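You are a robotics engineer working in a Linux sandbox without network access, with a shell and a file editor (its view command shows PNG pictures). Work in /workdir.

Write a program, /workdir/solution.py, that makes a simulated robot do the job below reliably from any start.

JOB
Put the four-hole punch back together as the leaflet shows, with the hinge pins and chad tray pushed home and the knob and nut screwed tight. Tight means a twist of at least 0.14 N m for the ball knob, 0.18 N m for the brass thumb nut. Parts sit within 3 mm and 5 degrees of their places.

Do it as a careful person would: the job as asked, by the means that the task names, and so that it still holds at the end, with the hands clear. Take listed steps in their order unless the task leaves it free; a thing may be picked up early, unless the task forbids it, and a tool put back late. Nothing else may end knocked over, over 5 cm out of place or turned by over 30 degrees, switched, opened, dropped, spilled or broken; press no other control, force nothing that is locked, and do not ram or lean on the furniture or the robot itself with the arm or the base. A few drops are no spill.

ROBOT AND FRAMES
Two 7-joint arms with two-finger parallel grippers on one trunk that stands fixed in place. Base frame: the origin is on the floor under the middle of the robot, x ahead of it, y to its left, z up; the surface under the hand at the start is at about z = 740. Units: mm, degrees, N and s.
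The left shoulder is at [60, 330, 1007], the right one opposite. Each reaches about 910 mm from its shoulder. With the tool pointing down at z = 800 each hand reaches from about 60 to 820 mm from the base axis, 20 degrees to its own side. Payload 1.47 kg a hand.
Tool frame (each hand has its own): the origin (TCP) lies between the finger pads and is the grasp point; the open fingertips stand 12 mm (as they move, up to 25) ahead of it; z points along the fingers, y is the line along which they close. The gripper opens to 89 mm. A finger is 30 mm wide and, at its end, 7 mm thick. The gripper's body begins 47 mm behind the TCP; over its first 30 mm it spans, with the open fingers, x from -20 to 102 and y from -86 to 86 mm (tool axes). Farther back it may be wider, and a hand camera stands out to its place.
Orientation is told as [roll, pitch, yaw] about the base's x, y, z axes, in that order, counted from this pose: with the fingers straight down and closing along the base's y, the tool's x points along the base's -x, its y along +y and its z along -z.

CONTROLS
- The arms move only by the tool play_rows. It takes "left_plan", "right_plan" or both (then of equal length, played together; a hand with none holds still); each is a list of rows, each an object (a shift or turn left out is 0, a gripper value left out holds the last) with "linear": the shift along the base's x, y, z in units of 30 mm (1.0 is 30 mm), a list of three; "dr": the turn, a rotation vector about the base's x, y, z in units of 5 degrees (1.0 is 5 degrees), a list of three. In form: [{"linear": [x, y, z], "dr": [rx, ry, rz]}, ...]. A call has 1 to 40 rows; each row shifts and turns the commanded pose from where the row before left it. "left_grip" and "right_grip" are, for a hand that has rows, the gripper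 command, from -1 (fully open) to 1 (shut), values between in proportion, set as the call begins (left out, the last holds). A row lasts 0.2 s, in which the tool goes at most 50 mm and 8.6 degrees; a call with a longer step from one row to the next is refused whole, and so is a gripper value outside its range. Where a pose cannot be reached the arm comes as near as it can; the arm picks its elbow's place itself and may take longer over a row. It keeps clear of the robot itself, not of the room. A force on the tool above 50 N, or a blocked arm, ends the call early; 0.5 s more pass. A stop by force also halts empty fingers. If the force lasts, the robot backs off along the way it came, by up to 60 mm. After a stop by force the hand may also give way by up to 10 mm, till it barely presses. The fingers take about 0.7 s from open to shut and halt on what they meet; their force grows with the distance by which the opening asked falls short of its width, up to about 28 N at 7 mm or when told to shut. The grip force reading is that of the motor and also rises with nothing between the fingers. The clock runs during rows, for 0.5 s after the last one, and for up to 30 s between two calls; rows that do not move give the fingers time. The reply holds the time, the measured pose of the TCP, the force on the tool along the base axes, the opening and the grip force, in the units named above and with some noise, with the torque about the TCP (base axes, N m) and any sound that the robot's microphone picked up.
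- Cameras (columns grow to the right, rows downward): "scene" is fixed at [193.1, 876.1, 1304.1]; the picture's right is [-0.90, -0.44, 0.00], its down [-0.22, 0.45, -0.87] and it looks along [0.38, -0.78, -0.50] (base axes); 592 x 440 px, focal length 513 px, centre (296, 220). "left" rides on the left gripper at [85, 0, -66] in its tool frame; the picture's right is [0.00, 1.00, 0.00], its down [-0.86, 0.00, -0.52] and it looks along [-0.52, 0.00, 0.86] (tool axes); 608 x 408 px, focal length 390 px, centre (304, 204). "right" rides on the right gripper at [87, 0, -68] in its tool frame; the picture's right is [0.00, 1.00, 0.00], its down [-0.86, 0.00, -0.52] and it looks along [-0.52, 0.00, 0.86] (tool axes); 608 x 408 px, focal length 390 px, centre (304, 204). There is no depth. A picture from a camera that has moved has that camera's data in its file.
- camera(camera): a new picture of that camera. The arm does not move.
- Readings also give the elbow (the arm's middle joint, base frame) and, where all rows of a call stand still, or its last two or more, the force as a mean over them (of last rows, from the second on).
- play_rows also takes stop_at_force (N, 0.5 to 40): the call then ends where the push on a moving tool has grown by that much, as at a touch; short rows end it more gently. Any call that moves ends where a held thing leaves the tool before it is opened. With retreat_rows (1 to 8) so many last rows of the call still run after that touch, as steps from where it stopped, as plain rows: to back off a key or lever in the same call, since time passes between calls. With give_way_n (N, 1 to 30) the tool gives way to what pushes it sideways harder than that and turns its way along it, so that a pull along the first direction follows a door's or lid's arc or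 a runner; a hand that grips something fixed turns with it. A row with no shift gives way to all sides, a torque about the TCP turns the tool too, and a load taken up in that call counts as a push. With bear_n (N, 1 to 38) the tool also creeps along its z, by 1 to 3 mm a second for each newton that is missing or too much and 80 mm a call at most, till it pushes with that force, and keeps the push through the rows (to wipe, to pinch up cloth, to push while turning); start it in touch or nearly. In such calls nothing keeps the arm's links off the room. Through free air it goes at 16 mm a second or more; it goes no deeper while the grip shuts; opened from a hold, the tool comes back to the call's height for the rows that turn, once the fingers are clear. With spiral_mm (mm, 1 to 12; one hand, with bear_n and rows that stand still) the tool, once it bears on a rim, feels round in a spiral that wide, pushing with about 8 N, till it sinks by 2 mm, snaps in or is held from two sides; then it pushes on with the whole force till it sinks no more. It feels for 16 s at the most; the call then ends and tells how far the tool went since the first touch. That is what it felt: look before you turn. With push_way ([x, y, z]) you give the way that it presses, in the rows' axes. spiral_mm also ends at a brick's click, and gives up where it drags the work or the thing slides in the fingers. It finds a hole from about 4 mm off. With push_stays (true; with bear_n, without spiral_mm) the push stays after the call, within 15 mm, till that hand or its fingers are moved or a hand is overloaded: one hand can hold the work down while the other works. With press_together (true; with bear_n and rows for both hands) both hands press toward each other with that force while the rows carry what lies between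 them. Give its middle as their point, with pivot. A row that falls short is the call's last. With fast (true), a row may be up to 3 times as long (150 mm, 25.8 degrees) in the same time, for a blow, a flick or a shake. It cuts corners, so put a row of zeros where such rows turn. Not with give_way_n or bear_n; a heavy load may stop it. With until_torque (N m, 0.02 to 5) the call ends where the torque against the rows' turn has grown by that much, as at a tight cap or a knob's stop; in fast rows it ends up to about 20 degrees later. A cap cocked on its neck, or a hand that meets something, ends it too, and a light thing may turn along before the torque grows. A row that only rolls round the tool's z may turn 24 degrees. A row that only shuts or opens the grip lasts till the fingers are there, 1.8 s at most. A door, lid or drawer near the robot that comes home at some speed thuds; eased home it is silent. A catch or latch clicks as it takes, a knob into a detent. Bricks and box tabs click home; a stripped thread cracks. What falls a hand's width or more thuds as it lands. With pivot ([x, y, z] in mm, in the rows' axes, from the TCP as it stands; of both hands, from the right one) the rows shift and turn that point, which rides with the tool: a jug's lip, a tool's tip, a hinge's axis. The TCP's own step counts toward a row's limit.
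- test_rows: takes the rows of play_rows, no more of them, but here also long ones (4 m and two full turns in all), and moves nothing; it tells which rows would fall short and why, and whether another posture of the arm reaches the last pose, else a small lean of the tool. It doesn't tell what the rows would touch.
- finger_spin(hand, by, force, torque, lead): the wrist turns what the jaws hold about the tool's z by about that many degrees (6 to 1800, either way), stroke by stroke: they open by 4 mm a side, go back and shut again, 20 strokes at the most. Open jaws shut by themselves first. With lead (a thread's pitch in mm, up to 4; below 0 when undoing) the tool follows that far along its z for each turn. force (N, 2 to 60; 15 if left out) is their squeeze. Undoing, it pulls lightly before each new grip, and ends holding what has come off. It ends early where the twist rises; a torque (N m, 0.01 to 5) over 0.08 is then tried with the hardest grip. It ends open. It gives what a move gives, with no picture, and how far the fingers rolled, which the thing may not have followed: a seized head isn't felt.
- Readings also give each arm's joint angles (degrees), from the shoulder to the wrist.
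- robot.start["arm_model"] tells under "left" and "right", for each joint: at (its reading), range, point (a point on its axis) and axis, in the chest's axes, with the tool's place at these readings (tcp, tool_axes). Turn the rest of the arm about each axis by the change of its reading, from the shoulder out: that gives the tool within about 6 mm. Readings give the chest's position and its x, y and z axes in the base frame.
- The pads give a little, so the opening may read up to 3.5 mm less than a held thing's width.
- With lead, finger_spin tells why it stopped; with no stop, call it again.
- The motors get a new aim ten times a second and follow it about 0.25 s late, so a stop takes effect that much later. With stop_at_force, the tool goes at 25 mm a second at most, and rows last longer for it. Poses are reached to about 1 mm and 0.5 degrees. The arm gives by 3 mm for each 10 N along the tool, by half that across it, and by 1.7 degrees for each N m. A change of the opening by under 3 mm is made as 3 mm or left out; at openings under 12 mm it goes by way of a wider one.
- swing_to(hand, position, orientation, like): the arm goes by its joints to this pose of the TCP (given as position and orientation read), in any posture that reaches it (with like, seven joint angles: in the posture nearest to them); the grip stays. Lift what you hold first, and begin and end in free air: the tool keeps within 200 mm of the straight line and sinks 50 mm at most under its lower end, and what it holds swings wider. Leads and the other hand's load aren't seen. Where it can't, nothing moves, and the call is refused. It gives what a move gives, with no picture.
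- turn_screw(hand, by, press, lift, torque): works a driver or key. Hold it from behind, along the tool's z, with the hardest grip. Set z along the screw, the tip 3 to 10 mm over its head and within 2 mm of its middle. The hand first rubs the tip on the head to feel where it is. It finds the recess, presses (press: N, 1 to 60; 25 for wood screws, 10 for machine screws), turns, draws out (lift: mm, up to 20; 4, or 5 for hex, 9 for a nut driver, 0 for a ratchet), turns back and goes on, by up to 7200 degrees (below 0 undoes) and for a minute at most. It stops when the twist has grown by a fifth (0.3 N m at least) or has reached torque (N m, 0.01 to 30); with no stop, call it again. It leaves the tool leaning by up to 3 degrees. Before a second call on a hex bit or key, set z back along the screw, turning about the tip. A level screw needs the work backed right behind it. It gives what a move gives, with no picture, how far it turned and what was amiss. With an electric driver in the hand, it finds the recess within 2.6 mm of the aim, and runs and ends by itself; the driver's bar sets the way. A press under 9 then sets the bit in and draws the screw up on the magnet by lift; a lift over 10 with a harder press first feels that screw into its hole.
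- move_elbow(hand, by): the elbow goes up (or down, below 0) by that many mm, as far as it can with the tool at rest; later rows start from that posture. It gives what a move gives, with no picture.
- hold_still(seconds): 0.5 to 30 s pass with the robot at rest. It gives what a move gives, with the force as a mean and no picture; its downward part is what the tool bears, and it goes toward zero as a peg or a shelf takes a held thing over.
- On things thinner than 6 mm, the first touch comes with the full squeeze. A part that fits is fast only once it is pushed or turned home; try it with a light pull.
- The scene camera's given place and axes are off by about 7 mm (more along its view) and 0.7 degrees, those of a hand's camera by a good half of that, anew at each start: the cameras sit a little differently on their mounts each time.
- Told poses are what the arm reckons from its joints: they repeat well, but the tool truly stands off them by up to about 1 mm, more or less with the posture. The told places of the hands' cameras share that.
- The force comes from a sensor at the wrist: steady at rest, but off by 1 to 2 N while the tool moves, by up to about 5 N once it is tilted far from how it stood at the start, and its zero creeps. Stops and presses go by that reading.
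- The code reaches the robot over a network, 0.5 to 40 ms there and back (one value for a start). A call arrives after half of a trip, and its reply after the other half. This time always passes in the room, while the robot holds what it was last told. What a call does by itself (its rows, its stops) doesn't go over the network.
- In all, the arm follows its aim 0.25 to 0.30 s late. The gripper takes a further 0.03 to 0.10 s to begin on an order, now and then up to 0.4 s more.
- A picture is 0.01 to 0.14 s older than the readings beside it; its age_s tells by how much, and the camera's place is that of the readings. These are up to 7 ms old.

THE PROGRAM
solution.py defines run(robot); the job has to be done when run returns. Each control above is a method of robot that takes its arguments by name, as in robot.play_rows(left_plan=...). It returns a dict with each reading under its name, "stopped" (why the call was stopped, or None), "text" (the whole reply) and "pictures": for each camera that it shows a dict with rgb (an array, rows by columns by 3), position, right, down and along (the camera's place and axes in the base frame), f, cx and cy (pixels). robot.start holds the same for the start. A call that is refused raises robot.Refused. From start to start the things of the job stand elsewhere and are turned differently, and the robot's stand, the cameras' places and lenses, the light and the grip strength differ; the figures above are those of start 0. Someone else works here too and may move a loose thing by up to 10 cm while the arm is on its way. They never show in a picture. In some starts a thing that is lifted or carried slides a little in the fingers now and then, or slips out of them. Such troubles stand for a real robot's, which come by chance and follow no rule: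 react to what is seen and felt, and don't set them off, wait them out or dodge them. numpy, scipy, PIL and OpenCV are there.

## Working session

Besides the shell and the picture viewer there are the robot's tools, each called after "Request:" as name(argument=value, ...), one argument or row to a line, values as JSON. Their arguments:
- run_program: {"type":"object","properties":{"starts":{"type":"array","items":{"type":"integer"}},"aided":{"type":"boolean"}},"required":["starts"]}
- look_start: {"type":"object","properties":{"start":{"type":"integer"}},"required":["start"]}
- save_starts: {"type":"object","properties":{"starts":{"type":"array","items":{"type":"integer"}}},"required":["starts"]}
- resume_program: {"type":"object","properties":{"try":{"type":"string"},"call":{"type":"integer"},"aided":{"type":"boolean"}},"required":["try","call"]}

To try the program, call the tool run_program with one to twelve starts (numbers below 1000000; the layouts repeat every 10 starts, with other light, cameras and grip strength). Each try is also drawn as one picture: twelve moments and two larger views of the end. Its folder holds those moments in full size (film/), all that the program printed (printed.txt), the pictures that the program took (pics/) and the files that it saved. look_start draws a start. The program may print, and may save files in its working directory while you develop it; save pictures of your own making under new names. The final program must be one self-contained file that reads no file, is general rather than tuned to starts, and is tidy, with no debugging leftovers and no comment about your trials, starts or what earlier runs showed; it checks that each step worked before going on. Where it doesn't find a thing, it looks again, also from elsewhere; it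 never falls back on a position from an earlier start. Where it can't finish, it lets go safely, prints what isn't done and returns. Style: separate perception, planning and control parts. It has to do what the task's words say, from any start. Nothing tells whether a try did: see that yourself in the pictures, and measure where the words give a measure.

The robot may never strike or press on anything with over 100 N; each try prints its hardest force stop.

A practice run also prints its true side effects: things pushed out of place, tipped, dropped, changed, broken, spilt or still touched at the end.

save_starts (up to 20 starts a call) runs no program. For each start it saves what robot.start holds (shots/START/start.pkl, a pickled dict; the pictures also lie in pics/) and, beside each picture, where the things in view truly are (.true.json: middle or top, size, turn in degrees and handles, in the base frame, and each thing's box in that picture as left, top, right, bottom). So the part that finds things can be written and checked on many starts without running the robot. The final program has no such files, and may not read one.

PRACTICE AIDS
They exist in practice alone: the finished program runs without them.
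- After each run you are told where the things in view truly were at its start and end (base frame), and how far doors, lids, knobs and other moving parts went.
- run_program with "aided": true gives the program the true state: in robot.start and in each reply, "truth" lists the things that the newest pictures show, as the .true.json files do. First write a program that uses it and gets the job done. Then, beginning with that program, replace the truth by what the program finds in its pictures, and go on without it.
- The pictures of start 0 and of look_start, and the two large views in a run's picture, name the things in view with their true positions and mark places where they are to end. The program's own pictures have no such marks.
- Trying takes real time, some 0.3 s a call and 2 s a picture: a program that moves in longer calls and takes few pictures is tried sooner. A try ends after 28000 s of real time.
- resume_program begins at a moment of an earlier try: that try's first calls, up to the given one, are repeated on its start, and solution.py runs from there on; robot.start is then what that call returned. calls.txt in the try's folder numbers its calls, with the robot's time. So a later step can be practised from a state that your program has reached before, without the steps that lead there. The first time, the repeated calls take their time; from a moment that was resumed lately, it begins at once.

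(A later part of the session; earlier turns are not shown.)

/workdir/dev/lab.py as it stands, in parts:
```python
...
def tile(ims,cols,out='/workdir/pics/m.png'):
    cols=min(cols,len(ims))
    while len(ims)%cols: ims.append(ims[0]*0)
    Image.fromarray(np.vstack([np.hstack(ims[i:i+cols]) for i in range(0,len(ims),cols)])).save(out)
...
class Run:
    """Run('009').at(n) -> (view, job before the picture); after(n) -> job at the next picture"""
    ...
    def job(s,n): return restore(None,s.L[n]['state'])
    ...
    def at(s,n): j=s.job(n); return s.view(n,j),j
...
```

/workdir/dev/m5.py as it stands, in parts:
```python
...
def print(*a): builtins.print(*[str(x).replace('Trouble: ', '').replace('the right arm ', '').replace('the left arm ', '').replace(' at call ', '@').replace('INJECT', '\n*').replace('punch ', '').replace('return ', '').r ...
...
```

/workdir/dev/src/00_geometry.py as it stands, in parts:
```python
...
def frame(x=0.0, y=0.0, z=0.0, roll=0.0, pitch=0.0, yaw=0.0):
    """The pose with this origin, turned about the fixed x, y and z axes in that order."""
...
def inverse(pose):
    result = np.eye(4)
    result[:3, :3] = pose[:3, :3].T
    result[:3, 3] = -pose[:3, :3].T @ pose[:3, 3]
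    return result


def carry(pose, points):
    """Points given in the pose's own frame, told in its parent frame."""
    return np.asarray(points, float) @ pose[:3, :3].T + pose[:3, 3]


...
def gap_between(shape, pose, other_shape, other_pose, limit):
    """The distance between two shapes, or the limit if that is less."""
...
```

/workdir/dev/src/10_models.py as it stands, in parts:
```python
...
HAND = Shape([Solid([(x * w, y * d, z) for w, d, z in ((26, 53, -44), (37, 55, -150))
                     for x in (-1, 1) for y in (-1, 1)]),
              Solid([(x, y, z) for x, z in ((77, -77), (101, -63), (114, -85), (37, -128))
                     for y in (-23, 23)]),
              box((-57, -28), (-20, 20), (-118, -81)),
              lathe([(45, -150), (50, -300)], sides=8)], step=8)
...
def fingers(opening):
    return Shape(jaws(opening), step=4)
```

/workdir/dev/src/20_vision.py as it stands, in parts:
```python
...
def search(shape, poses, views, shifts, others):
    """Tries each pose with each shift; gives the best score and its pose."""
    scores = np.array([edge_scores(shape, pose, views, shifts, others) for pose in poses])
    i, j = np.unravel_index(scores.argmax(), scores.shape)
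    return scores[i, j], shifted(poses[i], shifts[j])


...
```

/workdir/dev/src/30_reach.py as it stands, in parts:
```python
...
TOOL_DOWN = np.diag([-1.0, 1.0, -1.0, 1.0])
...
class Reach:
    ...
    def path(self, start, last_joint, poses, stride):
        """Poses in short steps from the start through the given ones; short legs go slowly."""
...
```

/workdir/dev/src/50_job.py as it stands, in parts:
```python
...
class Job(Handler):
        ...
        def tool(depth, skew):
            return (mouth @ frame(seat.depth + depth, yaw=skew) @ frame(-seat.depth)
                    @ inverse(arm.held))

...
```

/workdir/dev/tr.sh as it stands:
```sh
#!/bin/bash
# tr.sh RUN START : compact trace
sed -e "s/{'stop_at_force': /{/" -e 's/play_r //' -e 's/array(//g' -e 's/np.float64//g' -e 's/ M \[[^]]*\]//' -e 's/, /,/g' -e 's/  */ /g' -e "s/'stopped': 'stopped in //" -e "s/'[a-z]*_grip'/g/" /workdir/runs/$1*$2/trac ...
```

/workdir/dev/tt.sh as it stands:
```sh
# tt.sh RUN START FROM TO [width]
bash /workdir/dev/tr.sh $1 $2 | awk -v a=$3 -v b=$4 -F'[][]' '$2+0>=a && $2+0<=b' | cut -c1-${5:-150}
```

Request:
run_program(
  starts=[112,117,114,121,123,122],
  aided=true,
)

```text
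start 112: the program ran to its end; ended at 1505 s after 889 calls; force stops 0; side effects: none; picture: runs/034_start112/film.png
truly, at the start (base frame, mm): punch bed middle [529.0, 160.0, 784.0], turned -83.0 degrees; punch head middle [586.0, -203.0, 744.0], turned 126.0 degrees; return spring middle [622.0, 671.0, 742.0], turned 100.0 degrees; punch pin middle [428.0, 573.0, 755.0], turned 115.0 degrees; punch head middle [654.0, -164.0, 744.0], turned -7.0 degrees; return spring middle [598.0, 624.0, 742.0], turned -116.0 degrees; punch pin middle [444.0, 659.0, 755.0], turned -29.0 degrees; punch head middle [575.0, -84.0, 744.0], turned -163.0 degrees; return spring middle [439.0, 536.0, 742.0], turned 177.0 degrees; punch pin middle [655.0, 426.0, 755.0], turned -9.0 degrees; punch head middle [512.0, -245.0, 744.0], turned 124.0 degrees; return spring middle [459.0, 479.0, 742.0], turned 64.0 degrees; punch pin middle [308.0, 624.0, 755.0], turned -174.0 degrees; punch lever plate middle [316.0, 404.0, 743.0], turned -74.0 degrees; hinge pin middle [334.0, 130.0, 739.0], turned 8.0 degrees; hinge pin middle [426.0, 109.0, 739.0], turned -28.0 degrees
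truly, at the end (base frame, mm): punch bed middle [529.0, 160.0, 784.0], turned -83.0 degrees; punch head middle [544.0, 122.0, 771.0], turned -84.0 degrees; punch head middle [525.0, 280.0, 771.0], turned -83.0 degrees; punch head middle [535.0, 201.0, 771.0], turned -83.0 degrees; punch lever plate middle [506.0, 158.0, 821.0], turned -83.0 degrees; hinge pin middle [547.0, 313.0, 825.0], turned 8.0 degrees; paper stop middle [480.0, 315.0, 764.0], turned -83.0 degrees; chad tray middle [493.0, 155.0, 747.0], turned -83.0 degrees; ball knob middle [456.0, 152.0, 834.0], turned 76.0 degrees; brass thumb nut middle [479.0, 316.0, 779.0], turned -159.0 degrees; pin block middle [516.0, 483.0, 744.0], turned -84.0 degrees; grey printer plug middle [317.0, 767.0, 737.0], turned -174.0 degrees; grey printer plug middle [360.0, 772.0, 737.0], turned -174.0 degrees; desk speaker middle [490.0, 789.0, 795.0], turned -84.0 degrees
Trouble: the left arm stopped in row 17 (left hand): the held thing left the tool; the commanded pose is now the measured one.
 at call 248
Trouble: the left arm stopped in row 6 (left hand): the held thing left the tool; the commanded pose is now the measured one.
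 at call 420
Trouble: the paper stop does not go in.
 at call 646
Trouble: the chad tray does not go in.
 at call 827
left []

start 117: the program ran to its end; ended at 1280 s after 727 calls; force stops 0; side effects: none; picture: runs/034_start117/film.png
truly, at the start (base frame, mm): punch bed middle [551.0, -154.0, 795.0], turned -91.0 degrees; punch head middle [260.0, -312.0, 755.0], turned -176.0 degrees; return spring middle [619.0, 276.0, 753.0], turned -102.0 degrees; punch pin middle [520.0, 202.0, 766.0], turned 61.0 degrees; punch head middle [535.0, -599.0, 755.0], turned -29.0 degrees; return spring middle [720.0, 73.0, 753.0], turned -48.0 degrees; punch pin middle [431.0, -115.0, 766.0], turned -128.0 degrees; punch head middle [572.0, -412.0, 755.0], turned -92.0 degrees; return spring middle [639.0, 77.0, 753.0], turned 162.0 degrees; punch pin middle [463.0, -48.0, 766.0], turned -109.0 degrees; punch head middle [455.0, -482.0, 755.0], turned 69.0 degrees; return spring middle [700.0, 214.0, 753.0], turned 79.0 degrees; punch pin middle [537.0, 342.0, 766.0], turned 58.0 degrees; punch lever plate middle [350.0, 102.0, 754.0], turned -91.0 degrees; hinge pin middle [355.0, -196.0, 750.0], turned -15.0 degrees; hinge pin middle [277.0, -145.0, 750.0], turned 6.0 degrees
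truly, at the end (base frame, mm): punch bed middle [551.0, -154.0, 795.0], turned -91.0 degrees; punch head middle [564.0, -35.0, 781.0], turned -90.0 degrees; return spring middle [547.0, -35.0, 800.0], turned -116.0 degrees; punch pin middle [547.0, -35.0, 797.0], turned 45.0 degrees; punch head middle [559.0, -274.0, 781.0], turned -92.0 degrees; return spring middle [542.0, -274.0, 800.0], turned 10.0 degrees; punch pin middle [542.0, -274.0, 797.0], turned -160.0 degrees; punch head middle [562.0, -115.0, 781.0], turned -90.0 degrees; punch head middle [561.0, -195.0, 781.0], turned -91.0 degrees; punch lever plate middle [528.0, -154.0, 832.0], turned -91.0 degrees; hinge pin middle [584.0, -306.0, 835.0], turned -176.0 degrees; hinge pin middle [590.0, -5.0, 835.0], turned -171.0 degrees; paper stop middle [524.0, 7.0, 775.0], turned -91.0 degrees; chad tray middle [515.0, -153.0, 758.0], turned -91.0 degrees; ball knob middle [478.0, -153.0, 844.0], turned -146.0 degrees; brass thumb nut middle [524.0, 7.0, 790.0], turned 122.0 degrees
Trouble: the punch head does not lie as it did.
 at call 98
left []

start 114: the program ran to its end; ended at 1460 s after 908 calls; force stops 0; side effects: none; picture: runs/034_start114/film.png
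truly, at the start (base frame, mm): punch bed middle [615.0, 48.0, 793.0], turned -91.0 degrees; punch head middle [738.0, -260.0, 754.0], turned 42.0 degrees; return spring middle [686.0, 339.0, 752.0], turned -3.0 degrees; punch pin middle [723.0, 350.0, 765.0], turned 26.0 degrees; punch head middle [566.0, -358.0, 754.0], turned -127.0 degrees; return spring middle [645.0, 456.0, 752.0], turned -88.0 degrees; punch pin middle [818.0, 264.0, 765.0], turned 136.0 degrees; punch head middle [688.0, -342.0, 754.0], turned -152.0 degrees; return spring middle [528.0, 68.0, 752.0], turned -27.0 degrees; punch pin middle [615.0, 485.0, 765.0], turned -171.0 degrees; punch head middle [514.0, -142.0, 754.0], turned -31.0 degrees; return spring middle [694.0, 423.0, 752.0], turned 43.0 degrees; punch pin middle [532.0, -35.0, 765.0], turned 92.0 degrees; punch lever plate middle [440.0, 311.0, 752.0], turned -89.0 degrees; hinge pin middle [449.0, -23.0, 748.0], turned -22.0 degrees; hinge pin middle [386.0, 78.0, 748.0], turned -30.0 degrees
truly, at the end (base frame, mm): punch bed middle [615.0, 48.0, 793.0], turned -91.0 degrees; punch head middle [625.0, 8.0, 780.0], turned -90.0 degrees; punch pin middle [607.0, -72.0, 795.0], turned -5.0 degrees; punch head middle [626.0, 88.0, 780.0], turned -90.0 degrees; return spring middle [610.0, 88.0, 798.0], turned -134.0 degrees; punch pin middle [611.0, 168.0, 795.0], turned 176.0 degrees; punch head middle [624.0, -72.0, 780.0], turned -90.0 degrees; return spring middle [611.0, 168.0, 798.0], turned -6.0 degrees; punch pin middle [610.0, 88.0, 795.0], turned 159.0 degrees; punch head middle [627.0, 168.0, 780.0], turned -90.0 degrees; return spring middle [607.0, -72.0, 798.0], turned -8.0 degrees; punch lever plate middle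 [593.0, 49.0, 830.0], turned -91.0 degrees; hinge pin middle [650.0, -103.0, 834.0], turned -174.0 degrees; hinge pin middle [653.0, 199.0, 834.0], turned -171.0 degrees; paper stop middle [586.0, 209.0, 774.0], turned -91.0 degrees; chad tray middle [579.0, 50.0, 757.0], turned -91.0 degrees
Trouble: the punch pin 2 has slid too far in the fingers.
 at call 314
Trouble: the right hand met something.
 at call 832
Trouble: the left arm stopped in row 1 (left hand): the held thing left the tool; the commanded pose is now the measured one.
 at call 856
left []

start 121: the program ran to its end; ended at 1174 s after 717 calls; force stops 0; side effects: none; picture: runs/034_start121/film.png
truly, at the start (base frame, mm): punch bed middle [542.0, -76.0, 793.0], turned -91.0 degrees; punch head middle [431.0, -129.0, 753.0], turned -34.0 degrees; return spring middle [680.0, 228.0, 751.0], turned -112.0 degrees; punch pin middle [462.0, 428.0, 764.0], turned -75.0 degrees; punch head middle [353.0, -167.0, 753.0], turned 165.0 degrees; return spring middle [514.0, 313.0, 751.0], turned -92.0 degrees; punch pin middle [445.0, 1.0, 764.0], turned -131.0 degrees; punch head middle [473.0, -478.0, 753.0], turned 144.0 degrees; return spring middle [743.0, 349.0, 751.0], turned -5.0 degrees; punch pin middle [372.0, 43.0, 764.0], turned 168.0 degrees; punch head middle [564.0, -353.0, 753.0], turned -83.0 degrees; return spring middle [685.0, 294.0, 751.0], turned -140.0 degrees; punch pin middle [527.0, 167.0, 764.0], turned -122.0 degrees; punch lever plate middle [362.0, 228.0, 752.0], turned -89.0 degrees; hinge pin middle [333.0, -29.0, 748.0], turned -19.0 degrees; hinge pin middle [296.0, -99.0, 748.0], turned 12.0 degrees
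truly, at the end (base frame, mm): punch bed middle [542.0, -76.0, 793.0], turned -91.0 degrees; punch head middle [553.0, -36.0, 780.0], turned -91.0 degrees; punch pin middle [538.0, 44.0, 795.0], turned -121.0 degrees; punch head middle [555.0, 44.0, 780.0], turned -90.0 degrees; return spring middle [538.0, 44.0, 798.0], turned -108.0 degrees; punch pin middle [533.0, -195.0, 795.0], turned -163.0 degrees; punch head middle [550.0, -196.0, 780.0], turned -91.0 degrees; return spring middle [532.0, -196.0, 798.0], turned -19.0 degrees; punch head middle [551.0, -116.0, 780.0], turned -91.0 degrees; return spring middle [536.0, -36.0, 798.0], turned -171.0 degrees; punch lever plate middle [519.0, -76.0, 830.0], turned -91.0 degrees; hinge pin middle [581.0, 74.0, 834.0], turned 0.0 degrees; hinge pin middle [575.0, -226.0, 834.0], turned 5.0 degrees; paper stop middle [515.0, 85.0, 773.0], turned -91.0 degrees; chad tray middle [505.0, -74.0, 756.0], turned -91.0 degrees; ball knob middle [469.0, -75.0, 843.0], turned -15.0 degrees
Trouble: the fingers missed the punch head.
 at call 101
left []

start 123: the program ran to its end; ended at 1195 s after 698 calls; force stops 0; side effects: none; picture: runs/034_start123/film.png
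truly, at the start (base frame, mm): punch bed middle [555.0, 28.0, 791.0], turned -91.0 degrees; punch head middle [454.0, -278.0, 751.0], turned 134.0 degrees; return spring middle [521.0, 514.0, 749.0], turned -148.0 degrees; punch pin middle [681.0, 476.0, 762.0], turned -63.0 degrees; punch head middle [658.0, -275.0, 751.0], turned -32.0 degrees; return spring middle [494.0, 345.0, 749.0], turned -86.0 degrees; punch pin middle [464.0, 308.0, 762.0], turned 49.0 degrees; punch head middle [367.0, -1.0, 751.0], turned 162.0 degrees; return spring middle [704.0, 351.0, 749.0], turned 89.0 degrees; punch pin middle [729.0, 432.0, 762.0], turned 12.0 degrees; punch head middle [554.0, -382.0, 751.0], turned -58.0 degrees; return spring middle [552.0, 372.0, 749.0], turned -26.0 degrees; punch pin middle [497.0, 402.0, 762.0], turned 119.0 degrees; punch lever plate middle [343.0, 324.0, 750.0], turned -81.0 degrees; hinge pin middle [392.0, 79.0, 746.0], turned 7.0 degrees; hinge pin middle [339.0, 132.0, 746.0], turned 8.0 degrees
truly, at the end (base frame, mm): punch bed middle [555.0, 28.0, 791.0], turned -91.0 degrees; punch head middle [566.0, 67.0, 778.0], turned -90.0 degrees; punch head middle [564.0, -12.0, 778.0], turned -90.0 degrees; return spring middle [550.0, 148.0, 796.0], turned -103.0 degrees; punch pin middle [550.0, 149.0, 793.0], turned 33.0 degrees; punch head middle [567.0, 148.0, 778.0], turned -91.0 degrees; punch head middle [563.0, -92.0, 778.0], turned -91.0 degrees; return spring middle [549.0, 67.0, 796.0], turned -55.0 degrees; punch pin middle [549.0, 67.0, 793.0], turned 73.0 degrees; punch lever plate middle [532.0, 29.0, 828.0], turned -91.0 degrees; hinge pin middle [593.0, 178.0, 832.0], turned -179.0 degrees; paper stop middle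 [526.0, 189.0, 771.0], turned 89.0 degrees; chad tray middle [518.0, 29.0, 754.0], turned -91.0 degrees; ball knob middle [482.0, 30.0, 841.0], turned -113.0 degrees; brass thumb nut middle [526.0, 189.0, 786.0], turned -92.0 degrees; grey printer plug middle [443.0, 664.0, 744.0], turned 178.0 degrees
left []

start 122: the program ran to its end; ended at 1302 s after 739 calls; force stops 0; side effects: none; picture: runs/034_start122/film.png
truly, at the start (base frame, mm): punch bed middle [529.0, 160.0, 783.0], turned -83.0 degrees; punch head middle [586.0, -202.0, 744.0], turned 126.0 degrees; return spring middle [622.0, 672.0, 742.0], turned 100.0 degrees; punch pin middle [428.0, 574.0, 755.0], turned 115.0 degrees; punch head middle [654.0, -163.0, 744.0], turned -7.0 degrees; return spring middle [597.0, 624.0, 742.0], turned -116.0 degrees; punch pin middle [444.0, 659.0, 755.0], turned -29.0 degrees; punch head middle [575.0, -84.0, 744.0], turned -163.0 degrees; return spring middle [439.0, 536.0, 742.0], turned 177.0 degrees; punch pin middle [655.0, 426.0, 755.0], turned -9.0 degrees; punch head middle [512.0, -245.0, 744.0], turned 124.0 degrees; return spring middle [459.0, 479.0, 742.0], turned 64.0 degrees; punch pin middle [308.0, 624.0, 755.0], turned -174.0 degrees; punch lever plate middle [316.0, 404.0, 742.0], turned -74.0 degrees; hinge pin middle [334.0, 130.0, 738.0], turned 8.0 degrees; hinge pin middle [426.0, 109.0, 738.0], turned -28.0 degrees
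truly, at the end (base frame, mm): punch bed middle [529.0, 160.0, 783.0], turned -83.0 degrees; punch head middle [544.0, 122.0, 770.0], turned -84.0 degrees; punch pin middle [518.0, 198.0, 785.0], turned 77.0 degrees; punch head middle [554.0, 42.0, 770.0], turned -83.0 degrees; punch head middle [525.0, 280.0, 770.0], turned -83.0 degrees; return spring middle [518.0, 198.0, 788.0], turned 110.0 degrees; punch head middle [535.0, 201.0, 770.0], turned -82.0 degrees; return spring middle [509.0, 278.0, 788.0], turned 42.0 degrees; punch pin middle [509.0, 278.0, 785.0], turned 133.0 degrees; punch lever plate middle [506.0, 158.0, 820.0], turned -83.0 degrees; hinge pin middle [547.0, 313.0, 824.0], turned 8.0 degrees; paper stop middle [480.0, 316.0, 764.0], turned -83.0 degrees; chad tray middle [493.0, 156.0, 747.0], turned -83.0 degrees; ball knob middle [456.0, 152.0, 833.0], turned 79.0 degrees; brass thumb nut middle [479.0, 316.0, 778.0], turned -156.0 degrees; pin block middle [516.0, 483.0, 744.0], turned -84.0 degrees
Trouble: the punch head does not lie as it did.
 at call 143
left []
```

```bash
cd /workdir/dev; cat > ts.sh <<'E'
sh /workdir/dev/tt.sh $1 $2 $3 $4 400 | sed 's/ j \[.*el [0-9.]*//; s/{row \([0-9]*\) ([a-z]* hand): touch.}/T\1/' | cut -c1-${5:-130}
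E
sh ts.sh 034 112 600 622; echo; sh ts.sh 034 112 646 656 | grep -v "^\[[0-9]*\] [0-9.]* [rl] [0-9]* \["; echo; sh ts.sh 034 114 298 322; echo; sh ts.sh 034 114 826 833; sh ts.sh 034 114 848 857
```

```text
[600] pick paper stop [480. -80. 738.25] left 6.8 [ 0. 0. -0.] [0. 0. 6.81] [-6. 0. 32.13]
[601] 1030.0 l 1 {g: 0.11} [519.2,320.2,889.2] [-0.2,0.1,7.0] F [-0.1,0.1,0.0] w 39.3 0.0 
[603] 1034.6 l 17 [529.5,-79.4,818.2] [-0.3,0.1,0.2] F [0.0,0.2,0.6] w 39.3 0.0 
[604] confirms paper stop [ 0.44 -0.99 0. 0. 0. 0.19] 0.79 True
[606] 1036.3 l 5 [473.4,-79.3,793.9] [-0.4,0.0,0.2] F [-0.2,0.0,0.3] w 39.3 0.0 
[607] 1038.3 l 7 {5} [472.8,-78.3,762.7] [-0.3,0.1,0.2] F [0.0,0.0,0.3] w 39.3 0.0 
[608] 1039.4 l 1 {g: 1.0} [472.9,-78.3,762.9] [-0.3,0.1,0.2] F [0.1,0.0,0.5] w 23.9 27.6 
[609] 1040.5 l 3 [472.9,-78.6,787.6] [-0.3,0.1,0.2] F [0.0,0.0,0.1] w 23.9 28.4 
[611] 1049.6 l 40 [473.6,316.4,836.0] [0.0,0.1,7.1] F [0.2,-0.1,0.0] w 23.9 28.0 
[612] held [-0.01 -0.09 0.11] [0. 0.13 0.01] 0.69
[614] 1052.5 l 10 [472.7,315.6,823.3] [0.0,0.1,7.1] F [0.0,0.0,0.3] w 23.9 28.2 
[615] held [-0.01 -0.01 0.03] [-0. 0.12 0.02] 0.71
[615] refit [ 0.09 -0.03 1.05 0. 0. 0.05] 0.68
[615] insert [472.67 314.86 788.96] [ 0. -0.15 6.88]
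[616] 1053.7 l 2 [472.6,315.8,820.4] [0.0,0.1,7.1] F [-0.1,0.1,0.1] w 23.9 27.8 
[617] 1058.1 l 31 {6} [473.2,315.3,796.9] [0.1,0.1,7.1] F [0.3,0.0,0.4] w 23.9 28.1 T19
[618] 1059.0 l 2 [473.3,315.3,799.6] [0.0,0.2,7.0] F [-1.9,-1.7,-0.1] w 23.9 28.5 
[619] 1060.7 l 17 {6} [473.5,314.9,796.9] [0.2,-0.2,7.0] F [-1.3,-0.4,0.6] w 23.9 28.2 T6
[620] 1061.6 l 2 [473.3,315.2,799.0] [0.2,-0.2,7.0] F [-0.4,0.0,-0.1] w 23.9 28.0 
[621] 1063.2 l 17 {6} [473.3,315.2,797.0] [0.3,-0.2,7.0] F [-0.4,0.1,0.2] w 23.9 27.9 T5
[622] 1064.1 l 2 [472.3,314.8,800.3] [0.1,-0.4,7.0] F [1.7,-1.1,-0.2] w 23.9 28.0 

[646] TROUBLE
[646] ===== recover 646
[650] held [-0.03 0.04 0.02] [ 0.01 0.08 -0.02] 0.69
[652] 1109.7 l 13 {4} [413.4,23.8,765.3] [-0.2,-2.9,-30.2] F [-0.2,-0.1,0.6] w 23.9 28.0 T10
[653] 1110.6 l 1 {g: 0.28} [413.4,23.8,765.3] [-0.2,-2.9,-30.2] F [-0.2,-0.3,0.0] w 32.0 0.2 

[298] 460.5 l 1 {g: 0.51} [602.4,-70.3,871.5] [-0.1,-0.1,-15.8] F [-0.3,1.5,-0.5] w 21.6 0.0 
[300] 463.1 l 10 [663.4,60.4,873.4] [0.0,20.1,44.1] F [-0.3,1.5,-0.3] w 21.6 0.0 
[301] pick punch pin [818.66 264.51 764.39] left 11.7 [ 0. 20. 135.] [ 0. 20. 44.13] [-3.71 0. 58.33]
[302] 463.8 l 1 {g: 0.51} [663.3,60.2,873.3] [0.0,20.1,44.0] F [-0.3,1.5,-0.3] w 21.6 0.0 
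[304] 470.6 l 30 [765.2,318.1,851.5] [0.1,19.9,135.0] F [-0.1,1.2,-0.6] w 21.6 0.0 
[305] confirms punch pin [-0.42 -0.07 0. 0. 0. 0. ] 0.51 True
[307] 472.6 l 7 [806.8,275.9,826.8] [0.1,20.2,135.1] F [-0.3,1.6,-0.1] w 21.6 0.0 
[308] 474.6 l 7 {5} [807.2,275.6,796.9] [0.1,20.2,135.0] F [-0.4,1.5,-0.2] w 21.6 0.0 
[309] 475.5 l 1 {g: 1.0} [807.0,275.6,796.4] [0.1,20.2,135.0] F [-0.6,1.3,-0.3] w 14.0 27.5 
[310] 476.6 l 3 [806.6,275.6,820.8] [0.1,20.1,135.1] F [-0.1,1.9,-1.0] w 14.0 27.9 
[311] 482.3 l 18 [756.4,297.6,1036.0] [0.0,20.3,135.1] F [0.0,1.7,-0.5] w 0.0 22.7 {row 17 (left hand): the held thing left the to
[312] 484.7 swing_ l 0 {'hand': 'left','position': [330.0,480.0,1050.0],'orientation': [0.0,0.0,60.0],'like': [60,-28,-30,122,-14,
[313] 491.6 l 31 [621.9,20.7,885.9] [0.2,19.7,44.1] F [-0.1,1.6,-0.6] w 0.0 23.3 
[314] held [14.45 -0.09 0.02] [ 0.01 18.67 0. ] 0.15
[314] TROUBLE
[314] ===== recover 314
[315] NOT FITTED punch pin 2
[317] 493.9 l 7 [582.2,0.3,916.8] [0.0,0.2,15.2] F [-0.5,1.7,-0.1] w 0.0 22.6 
[318] 495.3 l 1 {g: -1.0} [582.2,0.3,916.8] [0.0,0.2,15.2] F [-0.3,1.7,-0.3] w 88.7 0.1 
[319] NOT FITTED punch pin 2
[321] 497.6 l 8 [595.8,-15.2,917.0] [0.0,0.2,60.0] F [-0.6,1.8,-0.4] w 88.7 0.1 
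[322] NOT FITTED punch pin 2

[826] 1342.8 l 13 [330.2,480.0,1049.5] [0.1,-0.1,60.2] F [-0.1,2.3,-0.5] w 20.0 0.1 
[828] 1346.8 r 17 [473.0,52.0,892.0] [-0.2,-9.9,-0.8] F [-0.6,-0.2,-0.7] w 27.5 0.0 
[829] confirms chad tray [ 1.33 -0.18 0. 0. 0. -0.25] 0.61 True
[831] 1349.4 r 9 [421.0,51.8,802.6] [-0.2,-9.9,-0.8] F [-0.7,0.0,-0.6] w 27.5 0.0 
[832] 1351.1 r 6 {5} [421.3,52.1,781.7] [-0.2,-10.0,-0.8] F [-0.6,-0.2,-0.5] w 27.5 0.1 T6
[832] TROUBLE
[832] ===== recover 832
[833] 1352.4 r 4 [420.4,52.0,803.5] [-0.1,-9.9,-0.8] F [-0.7,-0.2,-0.9] w 27.5 0.1 
[848] 1371.9 l 12 [493.6,135.7,891.8] [0.1,0.0,-1.1] F [-0.3,1.9,-1.0] w 27.5 0.1 
[849] confirms chad tray [-0.03 -0.09 0. 0. 0. 0.03] 0.7 True
[851] 1374.8 l 10 [418.1,138.0,801.0] [0.1,0.0,-1.1] F [-0.3,2.3,-0.6] w 27.5 0.1 
[852] 1376.5 l 6 {5} [418.4,138.0,770.6] [0.1,0.0,-1.1] F [-0.5,2.2,-0.7] w 27.5 0.1 
[853] 1377.6 l 1 {g: 1.0} [418.3,138.1,770.6] [0.1,0.0,-1.1] F [-0.6,2.4,-0.7] w 12.1 27.5 
[854] 1378.8 l 3 [418.3,137.5,796.6] [0.1,-0.1,-1.1] F [-0.7,2.4,-1.0] w 4.9 1.9 
[856] 1379.3 l 10 [417.8,137.8,796.4] [0.2,0.0,-1.1] F [-0.9,2.5,-1.3] w 0.0 22.8 {row 1 (left hand): the held thing left the tool
[856] TROUBLE
[856] ===== recover 856
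```

```bash
cd /workdir/dev; cat > t41.py <<'E'
exec(open("lab.py").read())
for d in sorted(glob.glob('../runs/03[134]*')):
    R=Run(os.path.basename(d)); j=R.job(R.ns[-1])
    print(d[-3:],[((a.camera.mount@a.camera.correction)[:3,3].round(0).tolist(),round(float(np.degrees(np.arctan2(-a.camera.mount[0,2],a.camera.mount[2,2]))))) for a in j.arms])
def near(r,n,arm,pos,ori):
    R=Run(r); j=R.job([m for m in R.ns if m>=n][0]); a=[a for a in j.arms if a.name==arm][0]; tool=frame(*pos,*ori)@TOOL_DOWN
    cam=tool@a.camera.mount@a.camera.correction
    for t in j.scene.things:
        P=carry(t.pose,t.shape.points); c=carry(inverse(cam),P); k=np.linalg.norm(c,axis=1).argmin()
        g=gap_between(HAND,tool,t.shape,t.pose,30); f=gap_between(fingers(26),tool,t.shape,t.pose,30)
        if min(g,f)<20: print('  ',t.kind.name,round(g,1),round(f,1),'cam',c[k],'tool',carry(inverse(tool),P[k]))
near('034_start112',616,'left',[473.2,315.3,796.9],[0.1,0.1,7.1]); print()
near('034_start114',833,'right',[421.3,52.1,781.7],[-0.2,-10.0,-0.8]); print()
near('033_start112',153,'left',[569.1,-66.1,768.1],[0.3,0.1,-73.6])
E
python t41.py
```

```text
t90 [([88.0, 2.0, -72.0], 31), ([93.0, 1.0, -73.0], 31)]
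t91 [([86.0, -3.0, -69.0], 31), ([86.0, -0.0, -64.0], 31)]
t92 [([83.0, 0.0, -63.0], 31), ([86.0, -0.0, -70.0], 31)]
t93 [([85.0, -1.0, -63.0], 31), ([85.0, 4.0, -66.0], 31)]
t94 [([91.0, 1.0, -69.0], 31), ([86.0, -2.0, -60.0], 31)]
110 [([85.0, 1.0, -69.0], 31), ([83.0, 1.0, -59.0], 31)]
112 [([88.0, 1.0, -67.0], 31), ([90.0, 4.0, -73.0], 31)]
114 [([88.0, -5.0, -66.0], 31), ([82.0, -0.0, -65.0], 31)]
115 [([83.0, 1.0, -67.0], 31), ([85.0, 1.0, -67.0], 31)]
116 [([81.0, 2.0, -63.0], 31), ([89.0, 1.0, -68.0], 31)]
117 [([88.0, 1.0, -66.0], 31), ([85.0, -3.0, -66.0], 31)]
118 [([90.0, -1.0, -77.0], 31), ([87.0, 1.0, -69.0], 31)]
119 [([89.0, 1.0, -70.0], 31), ([78.0, 3.0, -60.0], 31)]
112 [([88.0, 1.0, -67.0], 31), ([90.0, 4.0, -73.0], 31)]
114 [([88.0, -5.0, -66.0], 31), ([82.0, -0.0, -65.0], 31)]
117 [([88.0, 1.0, -66.0], 31), ([84.0, -3.0, -66.0], 31)]
121 [([86.0, 2.0, -68.0], 31), ([88.0, 3.0, -71.0], 31)]
122 [([85.0, 5.0, -67.0], 31), ([87.0, -0.0, -72.0], 31)]
123 [([85.0, 0.0, -58.0], 31), ([79.0, -3.0, -61.0], 31)]
   bed 30 9.5 cam [ -3.89  36.62 121.25] tool [-3.94  0.14 11.89]
   punch head 30 9.5 cam [-34.13  51.76 132.24] tool [-22.66 -30.06  13.29]
   return spring 30 13.5 cam [-43.79  63.25 119.37] tool [-25.91 -39.58  -3.73]
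   punch pin 30 10.6 cam [-43.35  66.73 111.31] tool [-24.74 -39.08 -12.43]
   lever plate 10.7 7.7 cam [-27.63  69.07 105.48] tool [-23.7  -23.32 -18.52]

   chad tray 30 2.6 cam [  2.3   28.79 118.04] tool [ 2.13 -4.87 20.47]

   bed 3.0 28.9 cam [17.94  2.97  7.5 ] tool [ 83.52  22.34 -68.27]
   leaflet stand 10.8 3.5 cam [73.68 -2.43 34.03] tool [ 74.65  77.9  -42.32]
   punch head 30 0.9 cam [  0.65  29.14 115.46] tool [ 5.44  4.66 10.67]
```

```bash
cd /workdir/dev; sh ts.sh 034 112 623 700 | grep "T[0-9]*$\|pick\|insert\|held\|shortf"; cat > t38.py <<'E'
exec(open("lab.py").read())
ims=[]
for r,ns in (('034_start112',(604,615)),('034_start114',(829,))):
  R=Run(r)
  for n in ns:
    v,j=R.at(n); ims.append(cv2.resize(v.rgb[::-1,::-1],None,fx=.65,fy=.65,interpolation=cv2.INTER_AREA))
    print([ (t['name'],t['centre'],t['yaw']) for t in v.truth if 'stop' in t['name'] or 'tray' in t['name']])
R=Run('034_start114'); print([[ (t['name'],t['centre'],t['yaw']) for t in R.L[n]['truth'] if 'tray' in t['name']] for n in R.ns if 829<n<850])
tile(ims,3)
E
python t38.py
```

```text
[623] 1066.5 l 17 {6} [472.3,314.7,791.7] [0.2,-0.6,7.0] F [1.0,0.1,0.5] w 23.9 27.8 T9
[625] 1069.1 l 13 {6} [473.0,314.7,791.9] [-0.1,-0.2,7.0] F [0.2,0.1,0.4] w 23.9 27.9 T6
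[629] held [ 0.57 -0. 2.31] [-0. 2.52 0. ] 0.72
[629] insert [471.78 314.75 790.44] [-0.01 -2.67 6.87]
[631] 1077.9 l 31 {6} [472.3,315.2,807.0] [0.1,-2.7,6.6] F [-0.2,-0.2,0.2] w 23.9 27.3 T13
[633] 1080.5 l 23 {6} [471.8,315.1,807.1] [0.1,-2.7,6.6] F [0.1,-1.3,0.0] w 23.9 27.7 T6
[635] 1083.1 l 23 {6} [471.9,315.1,807.1] [0.1,-2.7,6.6] F [-0.3,-0.1,0.4] w 23.9 27.8 T5
[637] 1085.6 l 23 {6} [471.7,314.1,806.9] [0.1,-2.7,6.6] F [0.0,0.2,0.2] w 23.9 27.9 T6
[641] held [-0. -0.01 -0.09] [ 0. 0.07 -0. ] 0.72
[641] insert [471.74 314.77 790.46] [-0. -2.74 6.86]
[643] 1092.9 l 31 {6} [474.4,315.3,819.1] [0.1,-3.0,6.8] F [-0.2,-0.3,0.1] w 23.9 27.5 T6
[645] 1095.5 l 32 {6} [469.3,314.6,818.8] [0.1,-3.0,6.7] F [-0.4,-0.3,0.7] w 23.9 28.6 T6
[650] held [-0.03 0.04 0.02] [ 0.01 0.08 -0.02] 0.69
[652] 1109.7 l 13 {4} [413.4,23.8,765.3] [-0.2,-2.9,-30.2] F [-0.2,-0.1,0.6] w 23.9 28.0 T10
[668] pick paper stop [419.55 19.91 738.25] left 10.3 [ 0. 0. -29.6] [0. 0. 6.83] [-6. 0. 32.13]
[680] held [-0.03 -0.09 -0.36] [ 0.01 0.19 -0.01] 0.67
[683] held [-0.02 0.03 0.04] [ 0. 0.18 -0. ] 0.7
[683] insert [473.57 314.89 789.04] [ 0.01 -0.48 6.83]
[685] 1168.7 l 31 {6} [474.2,314.4,789.7] [0.2,-0.5,6.8] F [-0.2,-0.1,-0.1] w 23.9 27.8 T25
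[688] shortfall paper stop [1.5 0.7]
[692] pick thumb nut [ 290.92 -114.04 738.8 ] left 4.5 [ 0. 0. -45.] [ 0. 0. -8.15] [ 0. 0. 28.35]
[]
[('paper stop', [479.0, 317.0, 799.0], -83.0)]
[]
[[], [], [], []]
```

View /workdir/pics/m.png

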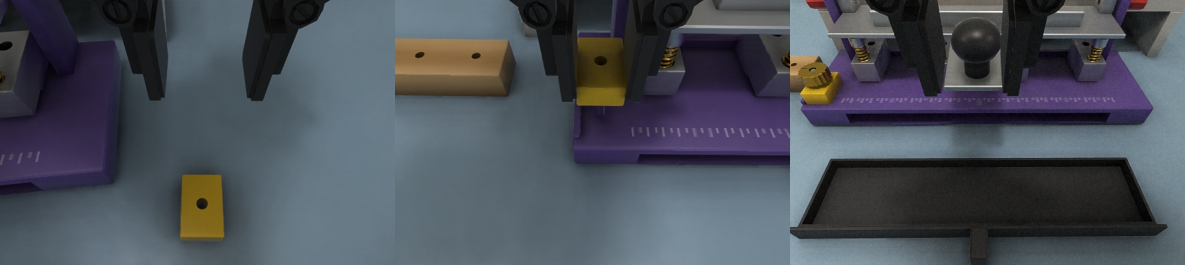

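```bash
cd /workdir/dev; cat > t42.py <<'E'
import re,glob,collections,os,sys
D=collections.defaultdict(list)
for d in sorted(sum([glob.glob(a) for a in sys.argv[1:]],[])):
    k=None; c=None
    if not os.path.exists(d+'/trace.txt'): continue
    for l in open(d+'/trace.txt'):
        m=re.match(r'\[(\d+)\] pick ([a-z ]+) \[',l)
        if m: k=m[2]; c=None
        m=re.match(r'\[(\d+)\] insert',l)
        if m and c is None: c=[0,d.split('start')[1]+':'+m[1]]; D[k].append(c)
        if '=====' in l: c=None
        if c is not None and re.search(r"stop_at_force': (6|3.5|3)\}",l): c[0]+=1
for k in D: print(k,len(D[k]),sorted(collections.Counter(c[0] for c in D[k]).items()),[c[1] for c in sorted(D[k])[-3:]])
E
python t42.py '../runs/02[6-9]*' '../runs/03[134]*'
```

```text
punch head 130 [(1, 81), (2, 15), (3, 17), (4, 15), (5, 1), (7, 1)] ['94:140', '117:161', '79:149']
return spring 112 [(1, 108), (2, 1), (3, 3)] ['114:188', '122:231', '73:232']
punch pin 107 [(1, 106), (3, 1)] ['94:440', '94:464', '114:288']
lever plate 26 [(1, 14), (2, 8), (3, 3), (15, 1)] ['93:390', '94:488', '118:386']
hinge pin 50 [(1, 40), (2, 8), (6, 1), (7, 1)] ['93:449', '122:463', '75:356']
ball knob 25 [(1, 16), (2, 1), (3, 7), (4, 1)] ['76:398', '78:319', '70:397']
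paper stop 27 [(1, 16), (2, 2), (3, 6), (5, 1), (10, 1), (11, 1)] ['73:453', '78:382', '112:615']
thumb nut 25 [(1, 21), (3, 4)] ['73:493', '74:479', '75:509']
chad tray 26 [(3, 22), (4, 1), (5, 1), (7, 1), (15, 1)] ['71:676', '112:813', '119:789']
```

```bash
cd /workdir/dev; cat > t43.py <<'E'
exec(open("lab.py").read())
import re,collections
D=collections.defaultdict(list); P=collections.defaultdict(list)
for d in sorted(sum([glob.glob(a) for a in sys.argv[1:]],[])):
    k=None; aim=None
    if not os.path.exists(d+'/trace.txt'): continue
    for l in open(d+'/trace.txt'):
        m=re.match(r'\[(\d+)\] pick ([a-z ]+) \[.*?\] (\w+)',l)
        if m: k=m[2]; h=m[3]; aim=None
        m=re.match(r'\[(\d+)\] insert \[(.*?)\] \[(.*?)\]',l)
        if m: aim=frame(*np.array((m[2]+' '+m[3]).split(),float))@TOOL_DOWN; c=0
        m=re.search(r"stop_at_force': (6|3.5)\} (\[.*?\])",l)
        if m: last=np.array(eval(m[2])); c+=1
        if aim is not None and '_grip' in l and k!='chad tray':
            e=carry(inverse(aim),last); D[k].append(np.r_[e,c]); aim=None
            if k=='punch head': P[d.split('start')[1]].append(f'{h[0]}{e[0]:.1f}/{c}')
for k in D:
    a=np.array(D[k]); a=a[np.abs(a[:,:3]).max(1)<5]; print(k,len(a),a[:,:3].mean(0),a[:,:3].std(0),'retried',a[a[:,3]>1][:,:2].mean(0),a[a[:,3]>1][:,:2].std(0))
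print(dict(P))
E
python t43.py '../runs/02[6-9]*' '../runs/03[1234]*' | sed "s/'//g"
```

```text
punch head 146 [ 0.01  0.06 -0.01] [0.41 0.22 0.4 ] retried [0.33 0.06] [0.41 0.22]
return spring 128 [-0.26 -0.26 -0.03] [0.31 0.38 0.62] retried [-0.11 -0.35] [0.65 0.51]
punch pin 123 [-0.34 -0.23 -0.6 ] [0.28 0.4  0.5 ] retried [ 0.3  -0.27] [0. 0.]
lever plate 29 [ 0.5  -0.17 -0.81] [0.67 0.46 0.74] retried [ 0.84 -0.12] [0.89 0.45]
hinge pin 58 [ 0.23  0.29 -0.37] [0.77 0.27 0.55] retried [0.5  0.08] [0.86 0.15]
ball knob 28 [ 0.53 -0.2   0.68] [0.45 0.32 0.8 ] retried [ 1.   -0.07] [0.25 0.27]
paper stop 28 [-0.22 -0.22 -0.63] [0.56 0.32 0.41] retried [ 0.21 -0.14] [0.63 0.29]
thumb nut 28 [-0.08 -0.05  0.21] [0.53 0.19 0.79] retried [ 0.95 -0.05] [0.4 0.1]
{70: [r0.0/1, r-0.5/1, r0.1/1, r-0.2/1, r-0.2/1, r-0.2/1, r-0.2/1, r0.1/4], 73: [r-0.2/1, r-0.3/1, r0.9/4, r-0.4/3], 76: [r-0.2/2, r0.5/4, l0.1/1, r-0.4/1, r-0.3/1, l-0.2/1, l-0.3/1], 77: [r-0.2/2, r0.8/2, r-0.1/1, r0.1/1], 78: [r-0.0/1, r0.3/2, r-0.0/1, r0.1/1], 71: [r-0.0/1, l0.2/3, r0.0/1, l-0.3/1], 74: [r-0.4/1, r-0.7/1, r0.4/4, l-0.3/1], 75: [r0.1/1, r-0.9/2, l0.3/2, l0.2/2], 79: [r0.4/3, r0.8/3, r0.4/1, r0.8/4], 81: [r0.2/2, r-0.2/1, l0.3/3], 82: [r-0.4/1, r-0.4/1], 83: [r0.2/1, r0.1/1, r-0.4/1, r0.7/3], 84: [r-0.6/1, r-0.1/1, l-0.6/1, l0.9/3], 90: [r0.2/4, r-0.1/1, r-0.2/1, l-0.2/1], 91: [r-0.7/1, r-0.1/1, l0.0/1, r-0.1/1], 92: [r0.9/3, r1.1/3, r0.7/3, l-0.3/1], 93: [r0.2/1, r0.2/1, r0.7/3, r0.2/4], 94: [r0.4/4, r0.7/4, r0.4/3, l-0.4/1], 102: [r-0.5/1, r-0.4/1, r-0.2/2, l0.1/3], 105: [r-0.2/1, r0.0/4, l-0.5/1, l1.1/3], 108: [r0.3/4, r-0.2/1, r-0.4/1, r0.2/4], 109: [r-0.3/1, r0.0/1, r-0.3/1, r-0.7/3], 110: [r-0.4/1, r-0.1/1, r0.1/4, r0.5/4], 112: [r-0.5/1, r-0.9/1, r0.1/2, r-0.4/1, r-0.6/1, r-0.0/1, l-0.2/1],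 114: [r-0.1/3, r0.0/1, r-0.1/1, l-0.0/1, r-0.1/1, r0.8/2, r-0.0/1, l0.1/2], 115: [r-0.5/1, r-0.1/2, l-0.0/1, l0.0/1], 116: [r0.5/3, r-0.1/1, l0.5/2, l0.8/3], 117: [r0.3/1, r-0.2/2, r0.5/5, r0.2/1, r-0.6/1, r0.4/3, r0.3/4], 118: [r0.5/4, r-0.1/1, r-0.2/1, r-0.5/1], 119: [r-0.5/1, r0.1/1, r-0.1/1, r-0.6/1], 121: [r-0.1/1, r0.1/1, l0.2/4, r0.5/3], 122: [r-0.3/1, r0.5/2, r-0.3/1, l0.4/1], 123: [r0.4/1, r-0.1/1, r0.3/4, r0.3/4]}
```

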